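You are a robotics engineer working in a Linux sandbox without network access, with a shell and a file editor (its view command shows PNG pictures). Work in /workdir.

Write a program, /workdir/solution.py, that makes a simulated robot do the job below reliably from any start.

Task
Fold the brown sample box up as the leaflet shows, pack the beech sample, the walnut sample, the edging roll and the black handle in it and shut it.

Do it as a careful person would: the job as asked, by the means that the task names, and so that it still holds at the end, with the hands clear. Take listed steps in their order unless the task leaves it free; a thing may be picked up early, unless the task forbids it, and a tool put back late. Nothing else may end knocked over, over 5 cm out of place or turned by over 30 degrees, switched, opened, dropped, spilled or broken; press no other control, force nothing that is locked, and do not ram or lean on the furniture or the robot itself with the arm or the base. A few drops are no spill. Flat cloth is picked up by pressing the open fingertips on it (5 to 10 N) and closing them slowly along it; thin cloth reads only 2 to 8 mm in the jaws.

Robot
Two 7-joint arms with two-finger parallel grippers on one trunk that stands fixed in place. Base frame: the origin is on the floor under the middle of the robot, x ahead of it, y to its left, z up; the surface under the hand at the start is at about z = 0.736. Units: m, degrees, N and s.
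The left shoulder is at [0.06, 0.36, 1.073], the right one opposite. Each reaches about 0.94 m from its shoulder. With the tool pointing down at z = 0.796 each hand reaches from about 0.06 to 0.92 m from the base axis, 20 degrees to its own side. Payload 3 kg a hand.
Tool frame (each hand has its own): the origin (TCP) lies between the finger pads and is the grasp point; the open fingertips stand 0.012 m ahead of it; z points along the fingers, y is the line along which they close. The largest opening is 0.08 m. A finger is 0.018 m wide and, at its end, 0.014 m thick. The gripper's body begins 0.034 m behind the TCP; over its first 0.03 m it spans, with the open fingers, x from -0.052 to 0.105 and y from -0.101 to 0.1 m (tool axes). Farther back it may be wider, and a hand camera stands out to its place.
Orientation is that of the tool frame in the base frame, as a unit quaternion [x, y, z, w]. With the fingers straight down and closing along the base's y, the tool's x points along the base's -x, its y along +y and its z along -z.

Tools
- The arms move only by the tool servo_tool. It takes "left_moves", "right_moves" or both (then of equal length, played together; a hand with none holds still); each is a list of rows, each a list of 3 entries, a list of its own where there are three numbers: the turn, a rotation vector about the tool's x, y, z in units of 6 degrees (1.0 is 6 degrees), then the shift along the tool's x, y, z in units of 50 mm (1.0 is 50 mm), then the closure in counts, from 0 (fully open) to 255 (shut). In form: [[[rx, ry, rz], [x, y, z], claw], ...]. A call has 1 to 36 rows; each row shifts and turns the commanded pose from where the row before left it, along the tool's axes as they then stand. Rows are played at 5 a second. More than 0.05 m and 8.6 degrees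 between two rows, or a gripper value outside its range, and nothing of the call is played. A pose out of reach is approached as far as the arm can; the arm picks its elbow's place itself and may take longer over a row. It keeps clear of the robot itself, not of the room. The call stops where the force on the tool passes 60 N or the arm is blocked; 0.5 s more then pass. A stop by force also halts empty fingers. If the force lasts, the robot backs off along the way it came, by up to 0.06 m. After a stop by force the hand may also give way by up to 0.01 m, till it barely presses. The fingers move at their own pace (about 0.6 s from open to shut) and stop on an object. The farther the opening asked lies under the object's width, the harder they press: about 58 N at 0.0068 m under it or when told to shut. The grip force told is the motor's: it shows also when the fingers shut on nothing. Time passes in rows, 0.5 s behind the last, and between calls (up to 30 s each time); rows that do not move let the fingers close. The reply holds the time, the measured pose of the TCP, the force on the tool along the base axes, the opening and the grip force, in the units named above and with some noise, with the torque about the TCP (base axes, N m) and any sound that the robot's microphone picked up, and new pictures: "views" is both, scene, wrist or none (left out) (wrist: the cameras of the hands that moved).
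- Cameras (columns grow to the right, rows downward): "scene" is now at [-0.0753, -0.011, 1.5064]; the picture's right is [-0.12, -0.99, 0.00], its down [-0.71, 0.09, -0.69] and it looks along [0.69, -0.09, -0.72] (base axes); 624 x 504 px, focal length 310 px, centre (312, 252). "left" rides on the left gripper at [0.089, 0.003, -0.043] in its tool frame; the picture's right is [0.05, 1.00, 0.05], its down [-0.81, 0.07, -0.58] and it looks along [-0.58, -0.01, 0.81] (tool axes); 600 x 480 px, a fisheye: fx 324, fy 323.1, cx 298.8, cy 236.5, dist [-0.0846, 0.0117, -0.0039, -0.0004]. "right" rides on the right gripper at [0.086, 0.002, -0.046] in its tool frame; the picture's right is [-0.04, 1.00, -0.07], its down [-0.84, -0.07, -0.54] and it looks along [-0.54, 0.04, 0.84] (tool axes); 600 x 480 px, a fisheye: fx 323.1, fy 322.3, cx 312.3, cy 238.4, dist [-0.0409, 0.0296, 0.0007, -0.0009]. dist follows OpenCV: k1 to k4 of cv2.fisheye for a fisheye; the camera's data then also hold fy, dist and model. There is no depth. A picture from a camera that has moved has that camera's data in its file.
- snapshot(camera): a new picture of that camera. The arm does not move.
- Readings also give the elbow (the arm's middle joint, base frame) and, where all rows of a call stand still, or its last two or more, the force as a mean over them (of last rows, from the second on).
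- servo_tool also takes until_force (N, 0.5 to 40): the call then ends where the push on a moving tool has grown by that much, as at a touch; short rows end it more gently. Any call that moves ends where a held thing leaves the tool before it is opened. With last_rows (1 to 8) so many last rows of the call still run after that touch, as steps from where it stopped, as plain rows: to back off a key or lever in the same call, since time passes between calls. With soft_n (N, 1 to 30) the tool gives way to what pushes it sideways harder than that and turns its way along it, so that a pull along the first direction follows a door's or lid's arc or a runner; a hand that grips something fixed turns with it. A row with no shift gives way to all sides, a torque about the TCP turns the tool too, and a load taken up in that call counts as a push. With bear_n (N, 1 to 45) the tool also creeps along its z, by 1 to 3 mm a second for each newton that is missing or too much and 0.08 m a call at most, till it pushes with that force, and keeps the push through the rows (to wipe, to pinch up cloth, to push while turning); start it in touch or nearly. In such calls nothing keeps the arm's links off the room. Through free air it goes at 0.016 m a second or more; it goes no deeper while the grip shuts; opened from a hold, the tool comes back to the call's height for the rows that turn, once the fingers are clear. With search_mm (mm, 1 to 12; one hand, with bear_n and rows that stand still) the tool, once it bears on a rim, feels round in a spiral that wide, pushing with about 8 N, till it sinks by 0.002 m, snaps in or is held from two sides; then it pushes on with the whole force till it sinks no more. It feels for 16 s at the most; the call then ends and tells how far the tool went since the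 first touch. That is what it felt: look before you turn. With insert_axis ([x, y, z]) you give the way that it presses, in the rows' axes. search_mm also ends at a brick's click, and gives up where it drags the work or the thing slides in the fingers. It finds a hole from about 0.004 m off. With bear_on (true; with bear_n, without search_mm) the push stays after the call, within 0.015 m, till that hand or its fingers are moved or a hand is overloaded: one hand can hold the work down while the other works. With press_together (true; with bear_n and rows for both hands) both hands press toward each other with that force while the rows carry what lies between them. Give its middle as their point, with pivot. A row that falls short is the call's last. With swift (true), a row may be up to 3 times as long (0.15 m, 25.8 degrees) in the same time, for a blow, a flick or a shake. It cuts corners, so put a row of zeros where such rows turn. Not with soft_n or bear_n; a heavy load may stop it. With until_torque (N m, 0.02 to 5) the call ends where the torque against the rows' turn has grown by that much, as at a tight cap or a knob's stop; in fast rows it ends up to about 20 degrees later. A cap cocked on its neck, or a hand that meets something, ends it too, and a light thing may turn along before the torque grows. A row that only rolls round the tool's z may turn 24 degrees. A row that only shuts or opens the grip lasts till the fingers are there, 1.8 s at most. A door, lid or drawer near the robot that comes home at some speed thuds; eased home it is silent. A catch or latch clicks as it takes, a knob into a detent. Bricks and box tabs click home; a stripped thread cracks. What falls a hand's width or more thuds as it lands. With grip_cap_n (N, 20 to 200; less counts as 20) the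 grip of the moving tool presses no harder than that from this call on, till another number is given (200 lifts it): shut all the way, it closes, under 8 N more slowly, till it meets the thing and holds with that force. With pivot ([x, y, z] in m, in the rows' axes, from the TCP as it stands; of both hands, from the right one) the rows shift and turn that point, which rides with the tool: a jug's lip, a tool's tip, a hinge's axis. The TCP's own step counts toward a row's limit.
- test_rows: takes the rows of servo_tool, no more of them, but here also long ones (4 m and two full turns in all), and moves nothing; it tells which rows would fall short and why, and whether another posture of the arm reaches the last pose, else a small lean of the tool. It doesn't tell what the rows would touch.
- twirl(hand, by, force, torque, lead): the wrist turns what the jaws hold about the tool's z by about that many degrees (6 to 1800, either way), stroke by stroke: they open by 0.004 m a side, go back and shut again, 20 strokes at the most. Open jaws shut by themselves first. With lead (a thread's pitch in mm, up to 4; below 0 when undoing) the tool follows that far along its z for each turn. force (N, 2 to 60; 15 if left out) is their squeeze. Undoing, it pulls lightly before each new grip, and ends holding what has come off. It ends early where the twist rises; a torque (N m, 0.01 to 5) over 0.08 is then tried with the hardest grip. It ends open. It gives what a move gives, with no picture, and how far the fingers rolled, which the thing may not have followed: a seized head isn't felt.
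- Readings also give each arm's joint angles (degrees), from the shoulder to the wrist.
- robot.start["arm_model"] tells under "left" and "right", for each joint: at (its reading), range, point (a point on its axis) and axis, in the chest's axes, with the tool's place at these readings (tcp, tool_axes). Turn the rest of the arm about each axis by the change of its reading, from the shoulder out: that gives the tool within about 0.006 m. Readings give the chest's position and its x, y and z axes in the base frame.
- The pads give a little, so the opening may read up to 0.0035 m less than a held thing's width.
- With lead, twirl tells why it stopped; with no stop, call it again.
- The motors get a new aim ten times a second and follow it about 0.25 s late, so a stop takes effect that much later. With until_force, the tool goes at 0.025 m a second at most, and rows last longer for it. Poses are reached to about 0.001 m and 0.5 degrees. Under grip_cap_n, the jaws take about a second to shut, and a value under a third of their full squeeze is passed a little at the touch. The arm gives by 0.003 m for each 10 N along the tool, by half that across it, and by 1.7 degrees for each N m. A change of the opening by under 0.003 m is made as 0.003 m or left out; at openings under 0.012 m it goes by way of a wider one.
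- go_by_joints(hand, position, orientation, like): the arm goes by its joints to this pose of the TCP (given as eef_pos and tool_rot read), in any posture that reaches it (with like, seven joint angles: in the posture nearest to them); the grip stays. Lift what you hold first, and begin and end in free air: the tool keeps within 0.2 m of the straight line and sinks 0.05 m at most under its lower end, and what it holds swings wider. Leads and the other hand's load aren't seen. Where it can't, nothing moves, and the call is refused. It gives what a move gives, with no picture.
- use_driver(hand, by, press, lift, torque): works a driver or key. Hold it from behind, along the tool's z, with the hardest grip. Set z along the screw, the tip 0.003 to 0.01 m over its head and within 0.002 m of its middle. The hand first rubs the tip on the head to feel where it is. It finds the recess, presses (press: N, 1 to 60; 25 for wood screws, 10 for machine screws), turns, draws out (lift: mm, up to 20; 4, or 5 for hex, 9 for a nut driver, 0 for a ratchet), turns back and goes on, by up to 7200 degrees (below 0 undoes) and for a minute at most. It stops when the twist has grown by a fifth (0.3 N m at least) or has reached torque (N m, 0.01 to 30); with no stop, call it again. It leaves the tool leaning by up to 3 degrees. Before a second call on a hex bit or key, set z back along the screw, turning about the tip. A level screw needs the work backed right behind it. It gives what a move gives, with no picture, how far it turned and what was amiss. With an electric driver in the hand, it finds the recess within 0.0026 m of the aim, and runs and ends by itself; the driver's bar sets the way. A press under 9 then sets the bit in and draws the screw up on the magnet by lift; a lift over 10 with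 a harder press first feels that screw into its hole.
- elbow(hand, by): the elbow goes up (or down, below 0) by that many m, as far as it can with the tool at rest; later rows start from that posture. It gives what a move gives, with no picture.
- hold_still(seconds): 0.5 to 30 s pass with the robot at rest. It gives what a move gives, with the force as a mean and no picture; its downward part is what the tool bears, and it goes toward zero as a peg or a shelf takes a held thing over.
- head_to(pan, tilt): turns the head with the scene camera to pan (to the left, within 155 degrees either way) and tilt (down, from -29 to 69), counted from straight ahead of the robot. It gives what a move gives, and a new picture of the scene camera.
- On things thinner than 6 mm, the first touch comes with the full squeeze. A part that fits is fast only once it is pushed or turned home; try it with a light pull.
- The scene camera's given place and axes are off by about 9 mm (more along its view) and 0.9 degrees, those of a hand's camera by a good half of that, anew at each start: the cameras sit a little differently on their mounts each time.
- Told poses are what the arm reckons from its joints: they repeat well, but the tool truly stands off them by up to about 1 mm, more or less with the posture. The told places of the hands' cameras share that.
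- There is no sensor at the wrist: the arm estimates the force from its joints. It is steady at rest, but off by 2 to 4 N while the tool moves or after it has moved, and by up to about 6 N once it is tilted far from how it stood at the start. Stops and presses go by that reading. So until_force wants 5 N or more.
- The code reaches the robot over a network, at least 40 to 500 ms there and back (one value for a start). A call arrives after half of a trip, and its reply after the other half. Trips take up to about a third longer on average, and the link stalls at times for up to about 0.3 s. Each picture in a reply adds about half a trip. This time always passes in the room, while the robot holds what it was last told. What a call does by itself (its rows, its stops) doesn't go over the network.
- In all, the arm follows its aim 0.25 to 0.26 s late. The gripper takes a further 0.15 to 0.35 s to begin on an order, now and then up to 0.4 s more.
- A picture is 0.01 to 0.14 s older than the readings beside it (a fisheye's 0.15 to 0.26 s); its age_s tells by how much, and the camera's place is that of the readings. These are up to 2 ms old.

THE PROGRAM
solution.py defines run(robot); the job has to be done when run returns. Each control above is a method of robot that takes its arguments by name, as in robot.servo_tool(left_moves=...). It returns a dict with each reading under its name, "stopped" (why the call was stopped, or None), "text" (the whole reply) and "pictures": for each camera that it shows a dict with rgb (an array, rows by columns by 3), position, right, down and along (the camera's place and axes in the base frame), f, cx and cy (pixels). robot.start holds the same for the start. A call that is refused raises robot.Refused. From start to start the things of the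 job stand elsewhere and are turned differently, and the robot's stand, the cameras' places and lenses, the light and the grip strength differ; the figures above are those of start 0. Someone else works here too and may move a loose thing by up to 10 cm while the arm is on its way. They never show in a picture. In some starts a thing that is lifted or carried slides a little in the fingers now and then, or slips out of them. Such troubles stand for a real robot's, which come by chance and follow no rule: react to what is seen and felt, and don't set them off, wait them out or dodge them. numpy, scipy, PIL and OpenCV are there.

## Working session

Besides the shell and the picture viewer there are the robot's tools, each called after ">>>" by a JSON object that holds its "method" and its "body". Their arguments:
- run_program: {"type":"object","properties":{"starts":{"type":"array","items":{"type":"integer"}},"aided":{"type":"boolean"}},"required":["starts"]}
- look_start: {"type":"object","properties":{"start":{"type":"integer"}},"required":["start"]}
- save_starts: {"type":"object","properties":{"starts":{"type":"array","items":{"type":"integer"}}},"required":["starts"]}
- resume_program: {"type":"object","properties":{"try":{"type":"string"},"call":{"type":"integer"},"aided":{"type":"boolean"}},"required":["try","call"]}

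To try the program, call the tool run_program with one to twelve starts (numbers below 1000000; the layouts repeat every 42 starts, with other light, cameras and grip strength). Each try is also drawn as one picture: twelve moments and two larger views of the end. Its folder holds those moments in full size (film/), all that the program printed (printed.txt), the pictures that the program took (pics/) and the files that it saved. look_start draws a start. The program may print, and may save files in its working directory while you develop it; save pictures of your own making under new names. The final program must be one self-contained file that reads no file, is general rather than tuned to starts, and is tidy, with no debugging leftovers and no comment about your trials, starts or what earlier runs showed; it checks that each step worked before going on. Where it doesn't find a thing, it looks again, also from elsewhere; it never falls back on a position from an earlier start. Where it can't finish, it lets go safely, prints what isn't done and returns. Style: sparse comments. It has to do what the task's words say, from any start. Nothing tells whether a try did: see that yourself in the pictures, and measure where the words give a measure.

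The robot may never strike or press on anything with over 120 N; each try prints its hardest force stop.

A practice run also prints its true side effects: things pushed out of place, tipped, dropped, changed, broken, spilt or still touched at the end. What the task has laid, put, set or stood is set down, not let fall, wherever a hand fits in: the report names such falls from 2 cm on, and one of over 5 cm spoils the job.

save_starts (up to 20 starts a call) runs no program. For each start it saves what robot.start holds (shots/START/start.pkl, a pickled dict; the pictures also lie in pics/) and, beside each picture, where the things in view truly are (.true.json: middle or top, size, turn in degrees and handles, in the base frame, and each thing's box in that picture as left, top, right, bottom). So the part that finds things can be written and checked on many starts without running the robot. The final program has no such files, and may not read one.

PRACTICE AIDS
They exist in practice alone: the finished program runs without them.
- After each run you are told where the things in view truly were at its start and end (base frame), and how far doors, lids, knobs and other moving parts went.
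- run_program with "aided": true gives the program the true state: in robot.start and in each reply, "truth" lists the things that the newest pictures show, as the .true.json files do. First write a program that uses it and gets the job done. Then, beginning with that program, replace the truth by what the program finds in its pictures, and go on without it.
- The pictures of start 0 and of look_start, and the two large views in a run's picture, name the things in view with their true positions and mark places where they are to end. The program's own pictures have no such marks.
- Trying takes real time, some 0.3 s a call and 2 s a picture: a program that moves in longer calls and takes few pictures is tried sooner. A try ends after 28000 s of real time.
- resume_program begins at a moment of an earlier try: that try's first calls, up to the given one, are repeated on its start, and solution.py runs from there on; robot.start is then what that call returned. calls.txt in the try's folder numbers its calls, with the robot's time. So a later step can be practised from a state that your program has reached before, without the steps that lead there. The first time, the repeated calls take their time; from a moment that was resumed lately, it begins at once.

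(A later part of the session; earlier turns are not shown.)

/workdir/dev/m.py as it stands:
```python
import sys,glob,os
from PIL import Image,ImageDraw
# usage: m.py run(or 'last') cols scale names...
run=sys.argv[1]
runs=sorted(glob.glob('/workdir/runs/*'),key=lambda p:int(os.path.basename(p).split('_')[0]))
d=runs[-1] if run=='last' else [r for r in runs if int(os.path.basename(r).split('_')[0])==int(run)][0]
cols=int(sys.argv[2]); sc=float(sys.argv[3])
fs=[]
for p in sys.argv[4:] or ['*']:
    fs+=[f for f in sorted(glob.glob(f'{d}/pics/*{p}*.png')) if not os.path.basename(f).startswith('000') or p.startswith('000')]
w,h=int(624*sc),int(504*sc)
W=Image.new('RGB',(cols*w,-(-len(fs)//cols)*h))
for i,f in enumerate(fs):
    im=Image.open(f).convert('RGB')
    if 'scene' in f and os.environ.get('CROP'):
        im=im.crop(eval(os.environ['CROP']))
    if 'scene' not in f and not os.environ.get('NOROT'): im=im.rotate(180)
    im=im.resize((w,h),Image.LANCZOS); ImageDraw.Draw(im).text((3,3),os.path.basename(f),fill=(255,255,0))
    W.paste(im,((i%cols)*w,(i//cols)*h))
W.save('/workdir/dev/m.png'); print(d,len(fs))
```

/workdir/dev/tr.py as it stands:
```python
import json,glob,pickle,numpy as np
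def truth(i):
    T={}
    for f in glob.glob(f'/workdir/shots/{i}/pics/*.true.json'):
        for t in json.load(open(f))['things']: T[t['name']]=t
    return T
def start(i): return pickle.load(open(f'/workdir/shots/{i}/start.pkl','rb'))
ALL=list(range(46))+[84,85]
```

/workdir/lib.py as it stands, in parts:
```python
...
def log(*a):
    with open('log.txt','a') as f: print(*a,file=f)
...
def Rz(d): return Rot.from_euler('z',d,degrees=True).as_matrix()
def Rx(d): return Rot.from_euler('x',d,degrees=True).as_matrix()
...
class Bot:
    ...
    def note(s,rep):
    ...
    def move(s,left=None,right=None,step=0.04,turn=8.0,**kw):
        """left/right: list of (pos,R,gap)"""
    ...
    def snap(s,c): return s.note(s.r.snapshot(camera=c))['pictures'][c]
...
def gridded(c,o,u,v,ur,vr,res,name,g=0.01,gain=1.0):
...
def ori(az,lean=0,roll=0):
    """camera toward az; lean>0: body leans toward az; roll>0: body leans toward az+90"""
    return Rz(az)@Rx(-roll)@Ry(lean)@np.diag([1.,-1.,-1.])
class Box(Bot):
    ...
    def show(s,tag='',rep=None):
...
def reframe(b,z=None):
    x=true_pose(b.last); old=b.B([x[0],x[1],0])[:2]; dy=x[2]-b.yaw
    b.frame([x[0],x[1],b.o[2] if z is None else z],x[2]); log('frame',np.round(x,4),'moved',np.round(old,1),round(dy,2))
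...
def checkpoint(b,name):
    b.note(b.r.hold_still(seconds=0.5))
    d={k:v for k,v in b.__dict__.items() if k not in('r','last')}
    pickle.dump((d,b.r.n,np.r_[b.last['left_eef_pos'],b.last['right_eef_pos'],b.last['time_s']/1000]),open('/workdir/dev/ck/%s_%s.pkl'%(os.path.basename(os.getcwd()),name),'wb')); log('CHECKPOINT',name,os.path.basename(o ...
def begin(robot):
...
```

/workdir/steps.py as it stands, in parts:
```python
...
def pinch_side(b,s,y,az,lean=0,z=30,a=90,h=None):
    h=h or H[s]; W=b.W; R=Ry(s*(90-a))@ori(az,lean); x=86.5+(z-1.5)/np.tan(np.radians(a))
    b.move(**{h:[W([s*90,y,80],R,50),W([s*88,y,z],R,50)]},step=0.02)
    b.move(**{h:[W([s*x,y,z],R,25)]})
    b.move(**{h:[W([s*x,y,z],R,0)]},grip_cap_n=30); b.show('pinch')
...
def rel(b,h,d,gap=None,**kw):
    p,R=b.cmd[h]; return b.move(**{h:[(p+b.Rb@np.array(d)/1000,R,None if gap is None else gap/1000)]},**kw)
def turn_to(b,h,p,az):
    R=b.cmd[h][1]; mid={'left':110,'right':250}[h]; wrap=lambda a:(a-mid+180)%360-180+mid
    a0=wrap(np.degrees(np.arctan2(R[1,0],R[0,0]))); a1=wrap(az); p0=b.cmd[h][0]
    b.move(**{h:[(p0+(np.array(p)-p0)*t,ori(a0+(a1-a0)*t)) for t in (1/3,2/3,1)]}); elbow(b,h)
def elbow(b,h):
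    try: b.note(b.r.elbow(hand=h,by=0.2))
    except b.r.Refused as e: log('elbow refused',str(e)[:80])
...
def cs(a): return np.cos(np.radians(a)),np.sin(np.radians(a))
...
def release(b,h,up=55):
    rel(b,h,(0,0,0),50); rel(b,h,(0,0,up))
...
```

```bash
cd /workdir; cat >> steps.py <<'E'
def lidpt(B,L,s,d=0,x=0):
    """point s along the lid from its hinge, d toward its inside"""
    cb,sb=cs(B); c,sn=cs(B+L)
    return np.array([x,81.6+49.2*cb+s*c-d*sn,1.5+49.2*sb+s*sn+d*c])
def lid_up(b):
    W=b.W
    turn_to(b,'right',W([0,-78,130],ori(0))[0],b.yaw+180)
    b.move(right=[W([0,-78,80],ori(180),40),W([0,-78,32],ori(180),40)]); b.move(right=[W([0,-78.3,32],ori(180),0)],grip_cap_n=30); b.show('front')
    turn_to(b,'left',W([82,240,130],ori(0))[0],b.yaw+90)
    G=lambda B,g,d=26:W(lidpt(B,0,95,d,81),ori(90,30-B),g)
    b.move(left=[G(0,40,80),G(0,40)],step=0.02); b.move(left=[G(0,0)],grip_cap_n=30); b.show('wing')
    b.move(left=[G(B,0) for B in range(5,66,5)]); b.show('B65')
    b.note(b.r.hold_still(seconds=5))
    b.move(left=[G(B,0) for B in range(60,34,-5)]); b.show('B35')
    b.move(left=[G(35,40)]); b.move(left=[G(35,40,80)]); b.show('free'); b.snap('scene')
    b.move(left=[W([0,330,260],ori(90,0),0)]); elbow(b,'left'); b.show('free')
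E
cat > solution.py <<'E'
import sys
sys.path.insert(0,'/workdir')
from steps import *
def run(robot):
    b=begin(robot); b.lax=0
    try:
        lid_up(b); checkpoint(b,'lidup')
    except Stop as e: log('stopped',e)
E
```

```text
(no output)
```

>>> {"method": "resume_program", "body": {"try": "043_start40", "call": 250, "aided": true}}

```text
start 40: the program ran to its end; ended at 547 s after 10 calls; force stops 0; side effects: sb box front is still touched; sb box inner is still touched; sb box right dust is still touched; picture: runs/044_start40/film.png
truly, at the start (base frame, m): brown sample box middle [0.54, -0.037, 0.733], turned 81.0 degrees; beech sample middle [0.827, -0.225, 0.74], turned 172.0 degrees; brown sample box inside top [0.538, -0.037, 0.735], turned 81.0 degrees; walnut sample middle [0.571, -0.335, 0.74], turned -32.0 degrees; edging roll middle [0.662, -0.399, 0.741], turned -72.0 degrees; black handle middle [0.83, -0.351, 0.738], turned -22.0 degrees; brown sample box right front ear middle [0.663, 0.057, 0.733], turned to -0.0 degrees (shut 90.0, open 0.0); brown sample box front wall middle [0.645, -0.053, 0.733], turned to -0.0 degrees (shut 90.0, open 0.0); brown sample box wall top middle [0.673, -0.057, 0.733], turned to -0.0 degrees (shut 90.0, open 0.0); brown sample box inner wall middle [0.7, -0.061, 0.733], turned to -0.0 degrees (shut 90.0, open 0.0); brown sample box right side middle [0.556, 0.073, 0.733], turned to 0.0 degrees (shut 90.0, open 0.0); brown sample box left front ear middle [0.63, -0.163, 0.733], turned to -0.0 degrees (shut 90.0, open 0.0); brown sample box left side middle [0.523, -0.147, 0.733], turned to 0.0 degrees (shut 90.0, open 0.0); aerial coupler middle [0.507, -0.64, 0.751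], turned -94.0 degrees; brown sample box right back ear middle [0.452, 0.088, 0.733], turned to 0.0 degrees (shut 90.0, open 0.0); leaflet middle [0.969, 0.043, 0.865], turned -93.0 degrees
truly, at the end (base frame, m): brown sample box middle [0.55, -0.001, 0.736], turned 10.0 degrees; beech sample middle [0.827, -0.225, 0.74], turned 172.0 degrees; brown sample box inside top [0.55, 0.001, 0.737], turned 10.0 degrees; walnut sample middle [0.571, -0.335, 0.74], turned -32.0 degrees; black handle middle [0.83, -0.351, 0.738], turned -22.0 degrees; brown sample box wall top middle [0.564, -0.078, 0.783], turned to 87.2 degrees (shut 90.0, open 0.0); brown sample box inner wall middle [0.564, -0.075, 0.759], turned to 93.4 degrees (shut 90.0, open 0.0); brown sample box front wall middle [0.565, -0.081, 0.758], turned to 90.5 degrees (shut 90.0, open 0.0); brown sample box right lid wing middle [0.602, 0.17, 0.842], turned to 91.2 degrees (shut 90.0, open 0.0); brown sample box left front ear middle [0.509, -0.088, 0.757], turned to 90.0 degrees (shut 90.0, open 0.0); brown sample box lid middle [0.52, 0.167, 0.827], turned to 7.7 degrees (shut 90.0, open 0.0); brown sample box lid flap middle [0.514, 0.2, 0.893], turned to 102.9 degrees (shut 90.0, open 0.0); brown sample box right side middle [0.635, 0.014, 0.761], turned to 90.3 degrees (shut 90.0, open 0.0); brown sample box left side middle [0.466, -0.017, 0.76], turned to 91.5 degrees (shut 90.0, open 0.0); brown sample box right back ear middle [0.594, 0.085, 0.762], turned to 91.5 degrees (shut 90.0, open 0.0); brown sample box back wall middle [0.532, 0.098, 0.754], turned to 38.7 degrees (shut 90.0, open 0.0)
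truly, parts that move: brown sample box right front ear turns from 90 (shut) to 0 (open) degrees: -0 at the start, -0 to -0 on the way, -0 at the end; brown sample box front wall turns from 90 (shut) to 0 (open) degrees: -0 at the start, -0 to 90.5 on the way, 90.5 at the end; brown sample box wall top turns from 90 (shut) to 0 (open) degrees: -0 at the start, -0 to 87.2 on the way, 87.2 at the end; brown sample box inner wall turns from 90 (shut) to 0 (open) degrees: -0 at the start, -0 to 94.2 on the way, 93.4 at the end; brown sample box right side turns from 90 (shut) to 0 (open) degrees: 0 at the start, 0 to 90.4 on the way, 90.3 at the end; brown sample box left front ear turns from 90 (shut) to 0 (open) degrees: -0 at the start, -0 to 90 on the way, 90 at the end; brown sample box left side turns from 90 (shut) to 0 (open) degrees: 0 at the start, 0 to 91.6 on the way, 91.5 at the end; brown sample box right back ear turns from 90 (shut) to 0 (open) degrees: 0 at the start, 0 to 91.6 on the way, 91.5 at the end
```

```bash
cd /workdir; dev/p
```

```text
== /workdir/runs/044_start40
resumed 043_start40_flap.pkl
front t533 I=94 r:e 1.4 -0.2 2.5 r:F -1 1 1 r:g9.1
wing t543 Rw=90 l:g2.4
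   left hand  row 10 (row 10: the arm would meet the other arm; short by 0.007 m and 2.0 degrees)
SHORT left ['left_joint angles: [-108.0, -39.0, 127.7, 113.7, 18.6, 52.5, -68.8]', 'left hand out of reach, approached as far as the arm can: row 10 (row 10: the arm would meet the other arm; short by 0.007 m and 2.0 degrees)', 'right_joint angles: [48.1, 35.3, -17.7, 118.8, 21.6, 28.8, 4.3]']
short t546 F=90 L=8 Rw=91 box -0 -1 3 y-0 t2 l:e 0.5 45.0 -14.4 l:F 2 3 1 r:F -1 -3 2
stopped short
```

```bash
cd /workdir; python3 - <<'E'
s=open('steps.py').read()
a=s.index("    turn_to(b,'right',W([0,-78,130]"); e=s.index("    turn_to(b,'left',W([82,240,130]")
s=s[:a]+"    turn_to(b,'right',W([-86,-30,130],ori(0))[0],b.yaw+270); pinch_side(b,-1,-30,270,30,35)\n"+s[e:]
s+='''
def shut(b):
    W=b.W
    def P(B,L,s=140,d=0):
        ph=np.interp(B+L,[30,90,150,180],[55,50,25,10])
        return W(lidpt(B,L,s,-1.5-d),ori(90,ph),0,(-9*np.clip((180-B-L-ph)/20,-1,1),0,12))
    b.move(left=[W([0,380,200],ori(90,40),0),P(18,0,190),P(18,0)]); b.show('under')
    for B0 in (20,45,70):
        b.move(left=[P(B,3) for B in range(B0,min(B0+25,91),5)]); b.show('B')
    b.move(left=[P(90,L) for L in range(5,26,5)]); b.show('L25'); b.snap('scene')
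    release(b,'right',0); b.move(right=[W([-86,-80,110],ori(270,30),50),W([-86,-250,150],ori(270,0),50)]); b.show('rel')
    for L0 in (30,45,60,70,80):
        b.move(left=[P(90,L) for L in (L0,L0+5,L0+10)],step=0.004); b.show('L%d'%(L0+10))
    b.move(left=[P(90,90,140,-6)],step=0.0015); b.show('press'); b.snap('scene')
    b.note(b.r.hold_still(seconds=7)); b.show('held')
    rel(b,'left',(0,0,20)); b.show('off'); rel(b,'left',(0,0,60)); b.show('off'); b.note(b.r.hold_still(seconds=10)); b.snap('scene'); b.show('later')
'''
open('steps.py','w').write(s)
E
cat > solution.py <<'E'
import sys
sys.path.insert(0,'/workdir')
from steps import *
def run(robot):
    b=begin(robot); b.lax=0
    try:
        lid_up(b); checkpoint(b,'lidup'); shut(b)
    except Stop as e: log('stopped',e)
E
```

```text
(no output)
```

>>> {"method": "resume_program", "body": {"try": "043_start40", "call": 250, "aided": true}}

```text
start 40: the program ran to its end; ended at 548 s after 11 calls; force stops 0; side effects: sb box right dust is still touched; sb box left side is still touched; picture: runs/045_start40/film.png
truly, at the start (base frame, m): brown sample box middle [0.54, -0.037, 0.733], turned 81.0 degrees; beech sample middle [0.827, -0.225, 0.74], turned 172.0 degrees; brown sample box inside top [0.538, -0.037, 0.735], turned 81.0 degrees; walnut sample middle [0.571, -0.335, 0.74], turned -32.0 degrees; edging roll middle [0.662, -0.399, 0.741], turned -72.0 degrees; black handle middle [0.83, -0.351, 0.738], turned -22.0 degrees; brown sample box right front ear middle [0.663, 0.057, 0.733], turned to -0.0 degrees (shut 90.0, open 0.0); brown sample box front wall middle [0.645, -0.053, 0.733], turned to -0.0 degrees (shut 90.0, open 0.0); brown sample box wall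 top middle [0.673, -0.057, 0.733], turned to -0.0 degrees (shut 90.0, open 0.0); brown sample box inner wall middle [0.7, -0.061, 0.733], turned to -0.0 degrees (shut 90.0, open 0.0); brown sample box right side middle [0.556, 0.073, 0.733], turned to 0.0 degrees (shut 90.0, open 0.0); brown sample box left front ear middle [0.63, -0.163, 0.733], turned to -0.0 degrees (shut 90.0, open 0.0); brown sample box left side middle [0.523, -0.147, 0.733], turned to 0.0 degrees (shut 90.0, open 0.0); aerial coupler middle [0.507, -0.64, 0.751], turned -94.0 degrees; brown sample box right back ear middle [0.452, 0.088, 0.733], turned to 0.0 degrees (shut 90.0, open 0.0); leaflet middle [0.969, 0.043, 0.865], turned -93.0 degrees
truly, at the end (base frame, m): brown sample box middle [0.552, -0.001, 0.737], turned 10.0 degrees; beech sample middle [0.827, -0.225, 0.74], turned 172.0 degrees; brown sample box inside top [0.551, 0.0, 0.738], turned 10.0 degrees; walnut sample middle [0.571, -0.335, 0.74], turned -32.0 degrees; edging roll middle [0.662, -0.399, 0.741], turned -72.0 degrees; black handle middle [0.83, -0.351, 0.738], turned -22.0 degrees; brown sample box right lid wing middle [0.604, 0.16, 0.849], turned to 88.7 degrees (shut 90.0, open 0.0); brown sample box left side middle [0.466, -0.016, 0.759], turned to 91.6 degrees (shut 90.0, open 0.0); brown sample box left front ear middle [0.508, -0.088, 0.758], turned to 89.6 degrees (shut 90.0, open 0.0); brown sample box lid middle [0.521, 0.159, 0.832], turned to 9.0 degrees (shut 90.0, open 0.0); brown sample box wall top middle [0.563, -0.079, 0.786], turned to 86.5 degrees (shut 90.0, open 0.0); brown sample box inner wall middle [0.564, -0.075, 0.762], turned to 92.7 degrees (shut 90.0, open 0.0); brown sample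 box lid flap middle [0.515, 0.186, 0.901], turned to 102.9 degrees (shut 90.0, open 0.0); brown sample box front wall middle [0.565, -0.082, 0.761], turned to 89.4 degrees (shut 90.0, open 0.0); brown sample box left back ear middle [0.481, 0.065, 0.759], turned to 91.5 degrees (shut 90.0, open 0.0); brown sample box right back ear middle [0.596, 0.085, 0.763], turned to 91.5 degrees (shut 90.0, open 0.0)
truly, parts that move: brown sample box right front ear turns from 90 (shut) to 0 (open) degrees: -0 at the start, -0 to 89.6 on the way, 89.6 at the end; brown sample box front wall turns from 90 (shut) to 0 (open) degrees: -0 at the start, -0 to 89.4 on the way, 89.4 at the end; brown sample box wall top turns from 90 (shut) to 0 (open) degrees: -0 at the start, -0 to 86.5 on the way, 86.5 at the end; brown sample box inner wall turns from 90 (shut) to 0 (open) degrees: -0 at the start, -0 to 92.7 on the way, 92.7 at the end; brown sample box right side turns from 90 (shut) to 0 (open) degrees: 0 at the start, 0 to 90.3 on the way, 90.3 at the end; brown sample box left front ear turns from 90 (shut) to 0 (open) degrees: -0 at the start, -0 to 89.6 on the way, 89.6 at the end; brown sample box left side turns from 90 (shut) to 0 (open) degrees: 0 at the start, 0 to 91.6 on the way, 91.6 at the end; brown sample box right back ear turns from 90 (shut) to 0 (open) degrees: 0 at the start, 0 to 91.5 on the way, 91.5 at the end
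```

```bash
cd /workdir; dev/p
```

```text
== /workdir/runs/045_start40
resumed 043_start40_flap.pkl
pinch t533 box 1 -0 1 y-0 t1 r:e 1.8 -0.8 1.7 r:F -1 -1 0 r:g2.9
wing t544 Rw=90 l:F 3 0 2 l:g2.9
   left hand  row 11 (row 11: the arm would meet the other arm; short by 0.007 m and 2.0 degrees)
SHORT left ['left_joint angles: [-106.6, -41.7, 126.9, 109.9, 15.9, 57.1, -65.1]', 'left hand out of reach, approached as far as the arm can: row 11 (row 11: the arm would meet the other arm; short by 0.007 m and 2.0 degrees)', 'right_joint angles: [14.7, 28.6, 19.9, 132.3, 64.0, 20.3, -129.3]']
short t547 B=44 L=9 Rw=89 box 2 -1 4 y-0 t2 l:e 0.8 33.5 -8.9 r:e 1.4 -1.7 2.0
stopped short
```

```bash
cd /workdir; python3 - <<'E'
import sys; sys.path.insert(0,'dev')
from tr import *
for i in (40,0,5,9):
    T=truth(i)
    for k,v in T.items():
        if 'box' not in k and any(w in k for w in ('sample','roll','handle')) and 'goal' not in k: print(i,{a:b for a,b in v.items() if a!='box'})
print(start(40)['arm_model']['right'])
E
```

```text
40 {'name': 'beech sample', 'centre': [0.827, -0.225, 0.74], 'size': [0.042, 0.056, 0.017], 'yaw': 172.0, 'tilt': 0, 'foot_top_z': [0.732, 0.749]}
40 {'name': 'walnut sample', 'centre': [0.571, -0.335, 0.74], 'size': [0.042, 0.056, 0.017], 'yaw': -32.0, 'tilt': 0, 'foot_top_z': [0.732, 0.749]}
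40 {'name': 'edging roll', 'centre': [0.662, -0.399, 0.741], 'size': [0.049, 0.049, 0.019], 'yaw': -72.0, 'tilt': 0, 'foot_top_z': [0.732, 0.751]}
40 {'name': 'black handle', 'centre': [0.83, -0.351, 0.738], 'size': [0.012, 0.079, 0.02], 'yaw': -22.0, 'tilt': 90, 'foot_top_z': [0.732, 0.744]}
0 {'name': 'beech sample', 'centre': [0.739, -0.143, 0.745], 'size': [0.045, 0.06, 0.019], 'yaw': -3.0, 'tilt': 0, 'foot_top_z': [0.735, 0.754]}
0 {'name': 'walnut sample', 'centre': [0.663, -0.218, 0.745], 'size': [0.045, 0.06, 0.019], 'yaw': 61.0, 'tilt': 0, 'foot_top_z': [0.735, 0.754]}
0 {'name': 'edging roll', 'centre': [0.682, -0.309, 0.746], 'size': [0.044, 0.044, 0.021], 'yaw': -154.0, 'tilt': 0, 'foot_top_z': [0.735, 0.756]}
0 {'name': 'black handle', 'centre': [0.889, -0.161, 0.742], 'size': [0.013, 0.086, 0.02], 'yaw': 94.0, 'tilt': 90, 'foot_top_z': [0.735, 0.748]}
5 {'name': 'beech sample', 'centre': [0.687, -0.238, 0.753], 'size': [0.045, 0.06, 0.019], 'yaw': 99.0, 'tilt': 0, 'foot_top_z': [0.744, 0.763]}
5 {'name': 'walnut sample', 'centre': [0.804, -0.152, 0.753], 'size': [0.045, 0.06, 0.019], 'yaw': -75.0, 'tilt': 0, 'foot_top_z': [0.744, 0.763]}
5 {'name': 'edging roll', 'centre': [0.631, -0.322, 0.754], 'size': [0.045, 0.045, 0.02], 'yaw': -63.0, 'tilt': 0, 'foot_top_z': [0.744, 0.764]}
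5 {'name': 'black handle', 'centre': [0.743, -0.37, 0.75], 'size': [0.012, 0.083, 0.02], 'yaw': 132.0, 'tilt': 90, 'foot_top_z': [0.744, 0.756]}
9 {'name': 'beech sample', 'centre': [0.509, -0.046, 0.752], 'size': [0.044, 0.059, 0.019], 'yaw': -12.0, 'tilt': 0, 'foot_top_z': [0.742, 0.762]}
9 {'name': 'walnut sample', 'centre': [0.672, -0.044, 0.752], 'size': [0.044, 0.059, 0.019], 'yaw': -61.0, 'tilt': 0, 'foot_top_z': [0.742, 0.762]}
9 {'name': 'edging roll', 'centre': [0.493, 0.08, 0.751], 'size': [0.05, 0.05, 0.018], 'yaw': 45.0, 'tilt': 0, 'foot_top_z': [0.742, 0.76]}
9 {'name': 'black handle', 'centre': [0.738, -0.126, 0.748], 'size': [0.012, 0.077, 0.021], 'yaw': -166.0, 'tilt': 90, 'foot_top_z': [0.742, 0.754]}
{'at': [-2.96, -16.56, 0.6, 140.01, 0.21, 56.49, -2.48], 'range': [[-164.0, 164.0], [-99.0, 99.0], [-164.0, 164.0], [6.0, 174.0], [-164.0, 164.0], [-33.0, 179.0], [-209.0, 119.0]], 'point': [[0.06, -0.36, 0.0], [0.06, -0.36, 0.0], [-0.0299, -0.3553, 0.3029], [0.0491, -0.3586, 0.3264], [0.4146, -0.3742, 0.1835], [0.4146, -0.3742, 0.1835], [0.5026, -0.3781, 0.0766]], 'axis': [[0.0, 0.0, 1.0], [0.0517, 0.9987, 0.0], [-0.2846, 0.0147, 0.9585], [0.0416, 0.9991, -0.003], [0.8335, -0.0364, -0.5513], [0.0437, 0.999, 0.0001], [0.0008, 0.0001, -1.0]], 'slides': [False, False, False, False, False, False, False], 'tcp': [0.5027, -0.3781, -0.0234], 'tool_axes': [[-1.0, 0.0004, -0.0008], [0.0004, 1.0, 0.0001], [0.0008, 0.0001, -1.0]]}
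```

```bash
cd /workdir; cat >> steps.py <<'E'
def pack(b):
    W=b.W; h='right'; z0=b.o[2]
    for name,xy,azb in (('beech sample',(37,38),270),('walnut sample',(-37,38),270),('edging roll',(-44,-27),225),('black handle',(30,-28),180)):
        t=b.T[name]; c=np.array(t['centre']); az=(t['yaw']+90-160)%180+160
        w=t['size'][2 if 'handle' in name else 0]
        P=lambda z,g:(np.r_[c[:2],z0+z+0.012],ori(az),g)
        turn_to(b,h,P(0.1,0)[0],az); b.move(right=[P(0.04,0.075),P(0.005,0.075)],step=0.02); b.move(right=[P(0.005,0)],grip_cap_n=30); b.show(name)
        b.move(right=[P(0.09,0)]); turn_to(b,h,W([*xy,90],ori(0))[0],b.yaw+azb)
        g=b.last['right_finger_gap']*1000
        b.move(right=[W([*xy,14],ori(azb),0)],step=0.02); b.move(right=[W([*xy,7],ori(azb),0)],step=0.0015); b.show('down')
        rel(b,h,(0,0,0),g+9); rel(b,h,(0,0,90))
E
python3 - <<'E'
s=open('/workdir/steps.py').read()
s=s.replace("    turn_to(b,'right',W([-86,-30,130],ori(0))[0],b.yaw+270); pinch_side(b,-1,-30,270,30,35)\n","    turn_to(b,'right',W([0,-280,130],ori(0))[0],b.yaw+270)\n")
s=s.replace("    release(b,'right',0); b.move(right=[W([-86,-80,110],ori(270,30),50),W([-86,-250,150],ori(270,0),50)]); b.show('rel')\n","")
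s=s.replace("""def shut(b):
    W=b.W
""","""def shut(b):
    W=b.W; reframe(b)
    S=lambda y:W([0,y,30],ori(270,30),60,(-9,0,12))
    b.move(right=[S(-130),S(-84)],step=0.02)
""")
open('/workdir/steps.py','w').write(s)
E
cat > solution.py <<'E'
import sys
sys.path.insert(0,'/workdir')
from steps import *
def run(robot):
    b=begin(robot); b.lax=0
    try:
        pack(b); checkpoint(b,'packed'); lid_up(b); checkpoint(b,'lidup'); shut(b)
    except Stop as e: log('stopped',e)
E
```

```text
(no output)
```

>>> {"method": "resume_program", "body": {"try": "043_start40", "call": 250, "aided": true}}

```text
start 40: the program ran to its end; ended at 677 s after 74 calls; force stops 0; side effects: none; picture: runs/046_start40/film.png
truly, at the start (base frame, m): brown sample box middle [0.54, -0.037, 0.733], turned 81.0 degrees; beech sample middle [0.827, -0.225, 0.74], turned 172.0 degrees; brown sample box inside top [0.538, -0.037, 0.735], turned 81.0 degrees; walnut sample middle [0.571, -0.335, 0.74], turned -32.0 degrees; edging roll middle [0.662, -0.399, 0.741], turned -72.0 degrees; black handle middle [0.83, -0.351, 0.738], turned -22.0 degrees; brown sample box right front ear middle [0.663, 0.057, 0.733], turned to -0.0 degrees (shut 90.0, open 0.0); brown sample box front wall middle [0.645, -0.053, 0.733], turned to -0.0 degrees (shut 90.0, open 0.0); brown sample box wall top middle [0.673, -0.057, 0.733], turned to -0.0 degrees (shut 90.0, open 0.0); brown sample box inner wall middle [0.7, -0.061, 0.733], turned to -0.0 degrees (shut 90.0, open 0.0); brown sample box right side middle [0.556, 0.073, 0.733], turned to 0.0 degrees (shut 90.0, open 0.0); brown sample box left front ear middle [0.63, -0.163, 0.733], turned to -0.0 degrees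 (shut 90.0, open 0.0); brown sample box left side middle [0.523, -0.147, 0.733], turned to 0.0 degrees (shut 90.0, open 0.0); aerial coupler middle [0.507, -0.64, 0.751], turned -94.0 degrees; brown sample box right back ear middle [0.452, 0.088, 0.733], turned to 0.0 degrees (shut 90.0, open 0.0); leaflet middle [0.969, 0.043, 0.865], turned -93.0 degrees
truly, at the end (base frame, m): brown sample box middle [0.555, -0.007, 0.734], turned 11.0 degrees; beech sample middle [0.584, 0.035, 0.743], turned -168.0 degrees; brown sample box inside top [0.554, -0.006, 0.735], turned 11.0 degrees; walnut sample middle [0.51, 0.019, 0.743], turned 12.0 degrees; edging roll middle [0.521, -0.048, 0.744], turned -33.0 degrees; black handle middle [0.594, -0.028, 0.741], turned -78.0 degrees; brown sample box front wall middle [0.571, -0.088, 0.758], turned to 89.4 degrees (shut 90.0, open 0.0); brown sample box wall top middle [0.57, -0.084, 0.783], turned to 86.4 degrees (shut 90.0, open 0.0); brown sample box inner wall middle [0.569, -0.081, 0.759], turned to 92.7 degrees (shut 90.0, open 0.0); brown sample box right front ear middle [0.626, -0.073, 0.758], turned to 89.6 degrees (shut 90.0, open 0.0); brown sample box left front ear middle [0.514, -0.095, 0.758], turned to 89.6 degrees (shut 90.0, open 0.0); brown sample box right side middle [0.639, 0.01, 0.758], turned to 90.3 degrees (shut 90.0, open 0.0); brown sample box left side middle [0.47, -0.024, 0.758], turned to 90.6 degrees (shut 90.0, open 0.0); brown sample box right back ear middle [0.597, 0.08, 0.758], turned to 91.4 degrees (shut 90.0, open 0.0); brown sample box left back ear middle [0.482, 0.057, 0.758], turned to 91.4 degrees (shut 90.0, open 0.0); brown sample box back wall middle [0.534, 0.097, 0.734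], turned to -0.0 degrees (shut 90.0, open 0.0)
truly, parts that move: brown sample box right front ear turns from 90 (shut) to 0 (open) degrees: -0 at the start, -0 to 89.6 on the way, 89.6 at the end; brown sample box front wall turns from 90 (shut) to 0 (open) degrees: -0 at the start, -0 to 89.4 on the way, 89.4 at the end; brown sample box wall top turns from 90 (shut) to 0 (open) degrees: -0 at the start, -0 to 86.5 on the way, 86.4 at the end; brown sample box inner wall turns from 90 (shut) to 0 (open) degrees: -0 at the start, -0 to 92.7 on the way, 92.7 at the end; brown sample box right side turns from 90 (shut) to 0 (open) degrees: 0 at the start, 0 to 90.3 on the way, 90.3 at the end; brown sample box left front ear turns from 90 (shut) to 0 (open) degrees: -0 at the start, -0 to 89.6 on the way, 89.6 at the end; brown sample box left side turns from 90 (shut) to 0 (open) degrees: 0 at the start, 0 to 91.5 on the way, 90.6 at the end; brown sample box right back ear turns from 90 (shut) to 0 (open) degrees: 0 at the start, 0 to 91.5 on the way, 91.4 at the end
```

```bash
cd /workdir; dev/p
```

```text
== /workdir/runs/046_start40
resumed 043_start40_flap.pkl
beech sample t534 r:e 1.9 0.5 2.0 r:F -1 0 1 r:g41.3
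down t543 r:F -2 -2 5
walnut sample t555 box 4 -1 1 y1 t0 r:e 1.9 -0.5 1.8 r:F -1 -1 1
down t564 r:e 1.5 -0.4 3.0 r:F -1 -2 6
edging roll t576 box -2 -1 0 y1 t0 r:F -1 -2 1 r:g48.5
down t585 r:F -1 -1 4
black handle t598 box -4 -1 0 y-0 t0 r:e 2.9 -0.4 4.0 r:g7.9
down t607 r:e 2.1 -0.6 4.9
CHECKPOINT packed 046_start40 call 295
wing t626 Rw=91 box -1 -1 0 y-0 t0 l:e 0.1 0.0 1.1 l:g2.6 r:e 1.9 -0.7 3.5 r:F -1 0 1
B65 t629 B=14 L=42 box -1 -22 13 y-0 t9
B35 t637 B=4 L=24 Rw=92 box 4 -9 10 y1 t6 l:F 3 -1 2
free t640 B=-0 L=14 box 3 -7 1 y1 t0 l:F 2 0 -1
free t644
CHECKPOINT lidup 046_start40 call 310
frame [ 0.554  -0.0063 11.1213] moved [ 2.9 -6.9] 0.81
under t652 Fl=114 box 1 -2 1 y-0 t0 l:e 1.0 1.2 0.6 l:F 1 5 4
B t653 L=18 Fl=103 l:F 2 2 2
B t655
B t657 l:e -0.1 -0.4 -0.1
L25 t659
L40 t662
L55 t665
L70 t669
L80 t671 l:e -0.2 0.6 -0.6
   left hand  row 8 (row 8: the arm would meet the other arm; short by 0.003 m and 1.0 degrees)
L90 t674 l:F -0 4 10 r:e 1.7 -2.0 0.2 r:F 4 -5 -9
SHORT left ['left_joint angles: [35.5, 37.6, 4.2, 108.8, 12.6, 24.4, -51.7]', 'right_joint angles: [-7.4, 39.9, 29.6, 120.8, 30.8, 23.7, -114.0]']
short t677 l:e 1.0 2.1 18.2
stopped short
```

```bash
cd /workdir; cat > dev/kin.py <<'E'
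import numpy as np,pickle
from scipy.spatial.transform import Rotation as Rot
from scipy.spatial.distance import cdist
from scipy.optimize import least_squares
M=pickle.load(open('/workdir/shots/0/start.pkl','rb'))['arm_model']; CH=np.array([0,0,1.073])
def fk(h,q):
    m=M[h]; R=np.eye(3); t=np.zeros(3); P=[];A=[]
    for i in range(7):
        p=R@np.array(m['point'][i])+t; a=R@np.array(m['axis'][i]); a/=np.linalg.norm(a); P.append(p+CH); A.append(a)
        Q=Rot.from_rotvec(a*np.radians(q[i]-m['at'][i])).as_matrix(); R=Q@R; t=Q@(t-p)+p
    return np.array(P),np.array(A),R@np.array(m['tcp'])+t+CH,R@np.array(m['tool_axes']).T
def seg(a,b,r,n=6): return np.c_[a+(b-a)*np.linspace(0,1,n)[:,None],np.full(n,r)]
def arm(h,q):
    P,A,p,R=fk(h,q); f=A[4]*np.sign(A[4]@(P[4]-P[3])); z=R[:,2]
    side=A[5]*np.sign(A[5]@np.cross(P[6]-P[5],z))
    return {'upper':seg(P[1],P[2],.06),'elbow':seg(P[3]-A[3]*.06,P[3]+A[3]*.06,.06),'fore':seg(P[4]-f*.31,P[4]-f*.21,.06),'strut':seg(P[4]-f*.2+side*.06,P[4]+side*.085,.035),
      'w1':seg(P[5]-side*.01,P[5]+side*.07,.05),'w2':seg(P[6]-z*.15,P[6]-z*.02,.047)}
def boxpts(x,y,z,d=8):
    g=[np.linspace(a,b,max(2,int(abs(b-a)/d)+1)) for a,b in (x,y,z)]; G=np.stack(np.meshgrid(*g,indexing='ij'),-1); m=np.zeros(G.shape[:3],bool)
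    m[[0,-1]]=m[:,[0,-1]]=m[:,:,[0,-1]]=True; return G[m]/1000
BODY=np.r_[boxpts((-22,22),(-101,101),(-100,-34)),boxpts((-32,32),(-60,60),(-100,-45)),boxpts((-52,-20),(-28,28),(-95,-45)),boxpts((70,105),(-22,22),(-72,-42)),boxpts((30,85),(-15,15),(-100,-70))]
def grip(p,R,g): 
    g*=500; return p+np.r_[BODY,boxpts((-9,9),(g,g+14),(-12,12)),boxpts((-9,9),(-g-14,-g),(-12,12)),boxpts((-10,10),(g+5,g+26),(-34,-18)),boxpts((-10,10),(-g-26,-g-5),(-34,-18))]@R.T
def clear(ql,qr,gl=0,gr=0):
    a=arm('left',ql); b=arm('right',qr)
    for d,h,q,g in ((a,'left',ql,gl),(b,'right',qr,gr)):
        G=grip(*fk(h,q)[2:],g); d['grip']=np.c_[G,np.zeros(len(G))]
    r=sorted((round(float((cdist(x[:,:3],y[:,:3])-x[:,3:]-y[:,3]).min()*1000)),i,j) for i,x in a.items() for j,y in b.items())
    return r
def ik(h,p,R,q0=None,up=True):
    lo,hi=np.array(M[h]['range']).T
    if q0 is None:
        s=1 if h=='right' else -1; b=np.degrees(np.arctan2(p[1]+0.36*s,p[0]-.06)); az=np.degrees(np.arctan2(R[1,0],R[0,0]))
        q7=s*(b-(az-180)); q0=[s*b,20,0,125,0,30,(q7+225)%360-225]
    def res(q):
        P,A,t,Q=fk(h,q); return np.r_[(t-p)*1000,np.degrees(Rot.from_matrix(Q@R.T).as_rotvec())*3,q[2]*0.01 if up else (q-q0)*0.01]
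    r=least_squares(res,np.clip(q0,lo+1,hi-1),bounds=(lo,hi)); return r.x,np.linalg.norm(r.fun[:6])
if __name__=='__main__':
    for l,r in (([-108.0,-39.0,127.7,113.7,18.6,52.5,-68.8],[48.1,35.3,-17.7,118.8,21.6,28.8,4.3]),([-106.6,-41.7,126.9,109.9,15.9,57.1,-65.1],[14.7,28.6,19.9,132.3,64.0,20.3,-129.3]),([35.5,37.6,4.2,108.8,12.6,24.4,-51.7],[-7.4,39.9,29.6,120.8,30.8,23.7,-114.0]),([16.1,28.5,12.9,142.3,-27.0,8.9,-25.9],[-13.8,38.7,44.0,134.6,26.7,10.0,-16.3])):
        print(clear(l,r)[:3],np.round(fk('left',l)[2],3),np.round(fk('right',r)[2],3),np.round(fk('left',l)[0][3],2),np.round(fk('right',r)[0][3],2))
    for h in M:
        a=arm(h,M[h]['at']); print(h,np.round(a['strut'][-1],3),np.round(a['w2'][0],3),np.round(M[h]['axis'],1).tolist())
E
python3 dev/kin.py; grep -n "HALF" dev/lay.py | head -3
```

```text
[(80, 'w1', 'w1'), (81, 'grip', 'grip'), (85, 'w1', 'strut')] [0.602 0.17  0.871] [ 0.566 -0.078  0.779] [0.2  0.15 1.29] [ 0.24 -0.19  1.29]
[(83, 'w1', 'strut'), (83, 'w1', 'w1'), (118, 'grip', 'w1')] [0.604 0.158 0.877] [ 0.473 -0.053  0.78 ] [0.19 0.14 1.28] [ 0.27 -0.28  1.31]
[(3, 'grip', 'grip'), (14, 'grip', 'w2'), (14, 'w2', 'w1')] [ 0.566 -0.064  0.81 ] [ 0.575 -0.104  0.769] [0.27 0.21 1.27] [ 0.32 -0.35  1.27]
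[(42, 'grip', 'grip'), (46, 'w2', 'grip'), (104, 'w2', 'w1')] [0.434 0.098 0.747] [ 0.486 -0.051  0.78 ] [0.27 0.28 1.31] [ 0.31 -0.36  1.28]
left [0.542 0.223 1.21  0.035] [0.583 0.108 1.253 0.047] [[0.0, 0.0, -1.0], [0.3, 0.9, 0.0], [-0.2, 0.1, -1.0], [0.4, 0.9, -0.0], [-0.7, 0.4, 0.6], [0.4, 0.9, 0.0], [-0.0, -0.0, 1.0]]
right [ 0.476 -0.27   1.222  0.035] [ 0.565 -0.353  1.265  0.047] [[0.0, 0.0, 1.0], [-0.0, 1.0, 0.0], [-0.1, -0.0, 1.0], [-0.0, 1.0, 0.0], [0.8, 0.0, -0.6], [-0.0, 1.0, 0.0], [0.0, 0.0, -1.0]]
5:HALF=[(0,-183.5),(31,-183.5),(31,-186.7),(65,-186.7),(65,-183.5),(81,-183.5),(84.5,-137.4),(124,-136.5),(134.5,-118),(135.7,-78),(135.7,78),(134.5,133.4),(83,134),(110,150),(124,183),(124,262),(82,278),(77,284),(66,326),(0,326)]
6:OUT=np.array(HALF+[(-x,y) for x,y in HALF[::-1]])/1000
```

```bash
cd /workdir; sed -i 's/    side=A\[5\]\*np.sign(A\[5\]@np.cross(P\[6\]-P\[5\],z))/    side=A[5]*np.sign(A[5]@np.cross(P[6]-P[5],z))*(1 if h=="right" else -1)/' dev/kin.py; python3 dev/kin.py; grep -h "SHORT" runs/0[0-3]*/log.txt | grep "other arm" | cut -c1-400 | head -5; python3 - <<'E'
import sys,json,glob; sys.path.insert(0,'/workdir')
from lib import *
from PIL import Image
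for f in sorted(glob.glob('/workdir/runs/040*/pics/*right.png'))[-1:]:
    c=json.load(open(f[:-4]+'.json')); c['rgb']=np.array(Image.open(f).convert('RGB')); R=Rz(100.05)
    gridded(c,[0.6612,0.0994,0.735],R[:,0],R[:,1],(-0.15,0.0),(0.07,0.34),0.0004,'/workdir/dev/a.png')
E
```

```text
[(23, 'w1', 'w1'), (25, 'strut', 'w1'), (30, 'w1', 'strut')] [0.602 0.17  0.871] [ 0.566 -0.078  0.779] [0.2  0.15 1.29] [ 0.24 -0.19  1.29]
[(24, 'w1', 'w1'), (25, 'strut', 'strut'), (25, 'strut', 'w1')] [0.604 0.158 0.877] [ 0.473 -0.053  0.78 ] [0.19 0.14 1.28] [ 0.27 -0.28  1.31]
[(3, 'grip', 'grip'), (14, 'grip', 'w2'), (14, 'w2', 'w1')] [ 0.566 -0.064  0.81 ] [ 0.575 -0.104  0.769] [0.27 0.21 1.27] [ 0.32 -0.35  1.27]
[(42, 'grip', 'grip'), (46, 'w2', 'grip'), (104, 'w2', 'w1')] [0.434 0.098 0.747] [ 0.486 -0.051  0.78 ] [0.27 0.28 1.31] [ 0.31 -0.36  1.28]
left [0.466 0.072 1.209 0.035] [0.583 0.108 1.253 0.047] [[0.0, 0.0, -1.0], [0.3, 0.9, 0.0], [-0.2, 0.1, -1.0], [0.4, 0.9, -0.0], [-0.7, 0.4, 0.6], [0.4, 0.9, 0.0], [-0.0, -0.0, 1.0]]
right [ 0.476 -0.27   1.222  0.035] [ 0.565 -0.353  1.265  0.047] [[0.0, 0.0, 1.0], [-0.0, 1.0, 0.0], [-0.1, -0.0, 1.0], [-0.0, 1.0, 0.0], [0.8, 0.0, -0.6], [-0.0, 1.0, 0.0], [0.0, 0.0, -1.0]]
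```

View /workdir/dev/a.png

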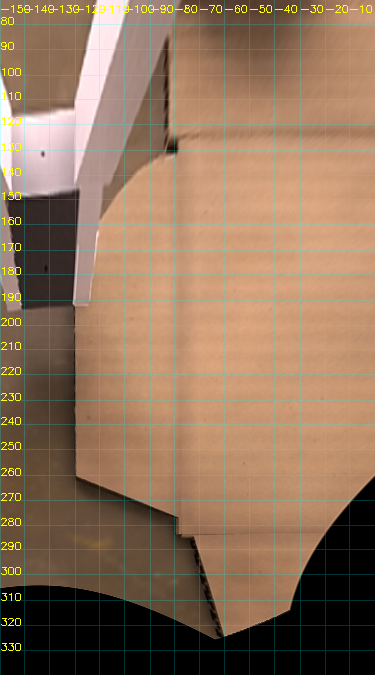

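```bash
cd /workdir; cat >> steps.py <<'E'
def pitch(b,hp,a):
    c=b.o+b.Rb@[0,-0.083,0]; Q=b.Rb@Rx(a)@b.Rb.T
    return (c+Q@(hp[0]-c),Q@hp[1])
def shut2(b):
    W=b.W; reframe(b); RR=lambda r:Rx(-r)@ori(180); at=(0,-13,12)
    turn_to(b,'right',W([-86,-40,130],ori(0))[0],b.yaw+270); pinch_side(b,-1,-40,270,25,35); hp=b.cmd['right']
    turn_to(b,'left',W([0,340,130],ori(0))[0],b.yaw+180)
    b.move(right=[pitch(b,hp,a) for a in (4,8,12)],left=[W([0,310,22],RR(28),0,at)]); b.show('pitched')
    b.move(left=[W([0,270,24],RR(30),0,at)],step=0.01); b.show('under'); b.snap('left')
    b.move(right=[pitch(b,hp,a) for a in (8,4,0)],step=0.005); rel(b,'right',(0,0,-3)); b.show('down')
    def P(B,L):
        th=B+L; r=np.interp(th,[10,35,90,150,180],[30,45,40,15,0])
        if th+r<90: return W(lidpt(B,L,155,-1.5)+15*RR(r)[:,2],RR(r),0,at)
        return W(lidpt(B,L,140,-1.5),RR(r),0,at)
    for B0 in (15,40,65):
        b.move(left=[P(B,5) for B in range(B0,min(B0+26,91),5)]); b.show('B')
    b.move(left=[P(90,L) for L in range(10,36,5)]); b.show('L35'); b.snap('scene')
    release(b,'right',0); b.move(right=[W([-86,-80,110],ori(270,25),50),W([-86,-350,150],ori(270,0),50)]); b.show('rel')
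    for L0 in (45,60,70,80):
        b.move(left=[P(90,L) for L in (L0,L0+5,L0+10)],step=0.004); b.show('L%d'%(L0+10))
    rel(b,'left',(0,0,-6),step=0.0015); b.show('press'); b.snap('scene')
    b.note(b.r.hold_still(seconds=7)); b.show('held')
    rel(b,'left',(0,0,20)); b.show('off'); rel(b,'left',(0,0,60)); b.show('off'); b.note(b.r.hold_still(seconds=10)); b.snap('scene'); b.show('later')
E
cat > solution.py <<'E'
import sys
sys.path.insert(0,'/workdir')
from steps import *
def run(robot):
    b=begin(robot); b.lax=0
    try:
        shut2(b)
    except Stop as e: log('stopped',e)
E
```

```text
(no output)
```

>>> {"method": "resume_program", "body": {"try": "046_start40", "call": 295, "aided": true}}

```text
start 40: the program ran to its end; ended at 680 s after 31 calls; force stops 0; side effects: sb box lid is still touched; picture: runs/047_start40/film.png
truly, at the start (base frame, m): brown sample box middle [0.54, -0.037, 0.733], turned 81.0 degrees; beech sample middle [0.827, -0.225, 0.74], turned 172.0 degrees; brown sample box inside top [0.538, -0.037, 0.735], turned 81.0 degrees; walnut sample middle [0.571, -0.335, 0.74], turned -32.0 degrees; edging roll middle [0.662, -0.399, 0.741], turned -72.0 degrees; black handle middle [0.83, -0.351, 0.738], turned -22.0 degrees; brown sample box right front ear middle [0.663, 0.057, 0.733], turned to -0.0 degrees (shut 90.0, open 0.0); brown sample box front wall middle [0.645, -0.053, 0.733], turned to -0.0 degrees (shut 90.0, open 0.0); brown sample box wall top middle [0.673, -0.057, 0.733], turned to -0.0 degrees (shut 90.0, open 0.0); brown sample box inner wall middle [0.7, -0.061, 0.733], turned to -0.0 degrees (shut 90.0, open 0.0); brown sample box right side middle [0.556, 0.073, 0.733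], turned to 0.0 degrees (shut 90.0, open 0.0); brown sample box left front ear middle [0.63, -0.163, 0.733], turned to -0.0 degrees (shut 90.0, open 0.0); brown sample box left side middle [0.523, -0.147, 0.733], turned to 0.0 degrees (shut 90.0, open 0.0); aerial coupler middle [0.507, -0.64, 0.751], turned -94.0 degrees; brown sample box right back ear middle [0.452, 0.088, 0.733], turned to 0.0 degrees (shut 90.0, open 0.0); leaflet middle [0.969, 0.043, 0.865], turned -93.0 degrees
truly, at the end (base frame, m): brown sample box middle [0.548, -0.005, 0.733], turned 11.0 degrees; beech sample middle [0.578, 0.039, 0.743], turned -169.0 degrees; walnut sample middle [0.504, 0.025, 0.743], turned 11.0 degrees; edging roll middle [0.512, -0.04, 0.744], turned -35.0 degrees; black handle middle [0.587, -0.021, 0.741], turned 9.0 degrees; brown sample box lid flap middle [0.557, -0.055, 0.84], turned to 102.6 degrees (shut 90.0, open 0.0); brown sample box lid middle [0.544, 0.016, 0.821], turned to 66.4 degrees (shut 90.0, open 0.0); brown sample box wall top middle [0.562, -0.082, 0.783], turned to 86.4 degrees (shut 90.0, open 0.0); brown sample box left lid wing middle [0.466, -0.011, 0.806], turned to 92.0 degrees (shut 90.0, open 0.0); brown sample box inner wall middle [0.561, -0.078, 0.759], turned to 92.7 degrees (shut 90.0, open 0.0); brown sample box right lid wing middle [0.626, 0.019, 0.806], turned to 92.1 degrees (shut 90.0, open 0.0); brown sample box front wall middle [0.563, -0.085, 0.758], turned to 89.4 degrees (shut 90.0, open 0.0); brown sample box left side middle [0.463, -0.021, 0.758], turned to 90.4 degrees (shut 90.0, open 0.0); brown sample box back wall middle [0.532, 0.078, 0.758], turned to 83.5 degrees (shut 90.0, open 0.0); brown sample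 box left back ear middle [0.475, 0.061, 0.758], turned to 89.2 degrees (shut 90.0, open 0.0); brown sample box right back ear middle [0.591, 0.083, 0.758], turned to 89.2 degrees (shut 90.0, open 0.0)
truly, parts that move: brown sample box right front ear turns from 90 (shut) to 0 (open) degrees: -0 at the start, -0 to 89.6 on the way, 89.6 at the end; brown sample box front wall turns from 90 (shut) to 0 (open) degrees: -0 at the start, -0 to 89.4 on the way, 89.4 at the end; brown sample box wall top turns from 90 (shut) to 0 (open) degrees: -0 at the start, -0 to 86.5 on the way, 86.4 at the end; brown sample box inner wall turns from 90 (shut) to 0 (open) degrees: -0 at the start, -0 to 92.7 on the way, 92.7 at the end; brown sample box right side turns from 90 (shut) to 0 (open) degrees: 0 at the start, 0 to 90.3 on the way, 90.2 at the end; brown sample box left front ear turns from 90 (shut) to 0 (open) degrees: -0 at the start, -0 to 89.6 on the way, 89.6 at the end; brown sample box left side turns from 90 (shut) to 0 (open) degrees: 0 at the start, 0 to 91.5 on the way, 90.4 at the end; brown sample box right back ear turns from 90 (shut) to 0 (open) degrees: 0 at the start, 0 to 91.5 on the way, 89.2 at the end
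```

```bash
cd /workdir; dev/p; CROP="(150,170,410,380)" python3 dev/m.py last 2 0.8
```

```text
== /workdir/runs/047_start40
resumed 046_start40_packed.pkl
frame [ 0.5459 -0.0016 10.3186] moved [-4.3 -0.8] 0.01
pinch t621 box 0 1 1 y1 t0 r:e 1.6 -0.4 2.7 r:F 0 -1 0 r:g2.4
pitched t628 Ls=90 L=-2 Fl=104 box 1 -2 17 y1 t12 l:F 1 1 3 r:e 2.1 -1.3 2.8
under t629 Fl=120 l:e 0.6 0.9 1.7 l:F 3 5 2
down t632 B=8 L=7 Fl=105 box 1 -1 1 y-0 t0 r:e 1.9 -1.3 6.0 r:F -1 -3 6
B t634 B=34 L=14 Fl=103 l:e 0.5 -0.2 1.6 l:F 1 2 1 r:F -2 -1 9
B t636 B=60 L=12
B t638 B=86 L=10 l:e -0.8 0.2 1.0
L35 t640 B=91 L=34
rel t647 r:e 2.8 0.1 3.0 r:F -2 -1 -0
L55 t650 L=53 box 1 -4 0 y1 t0
L70 t653 L=68
L80 t655 L=78 l:e -0.0 -0.1 2.1
L90 t657 L=89
press t659 L=92 l:e 0.1 -0.6 0.9 l:F 3 1 4
held t667
off t668 B=89 L=85 l:F 4 -1 0
off t669 Rbe=89 Lbe=89 B=84 L=66
later t680 l:e -0.9 -1.0 1.4
/workdir/runs/047_start40 4
```

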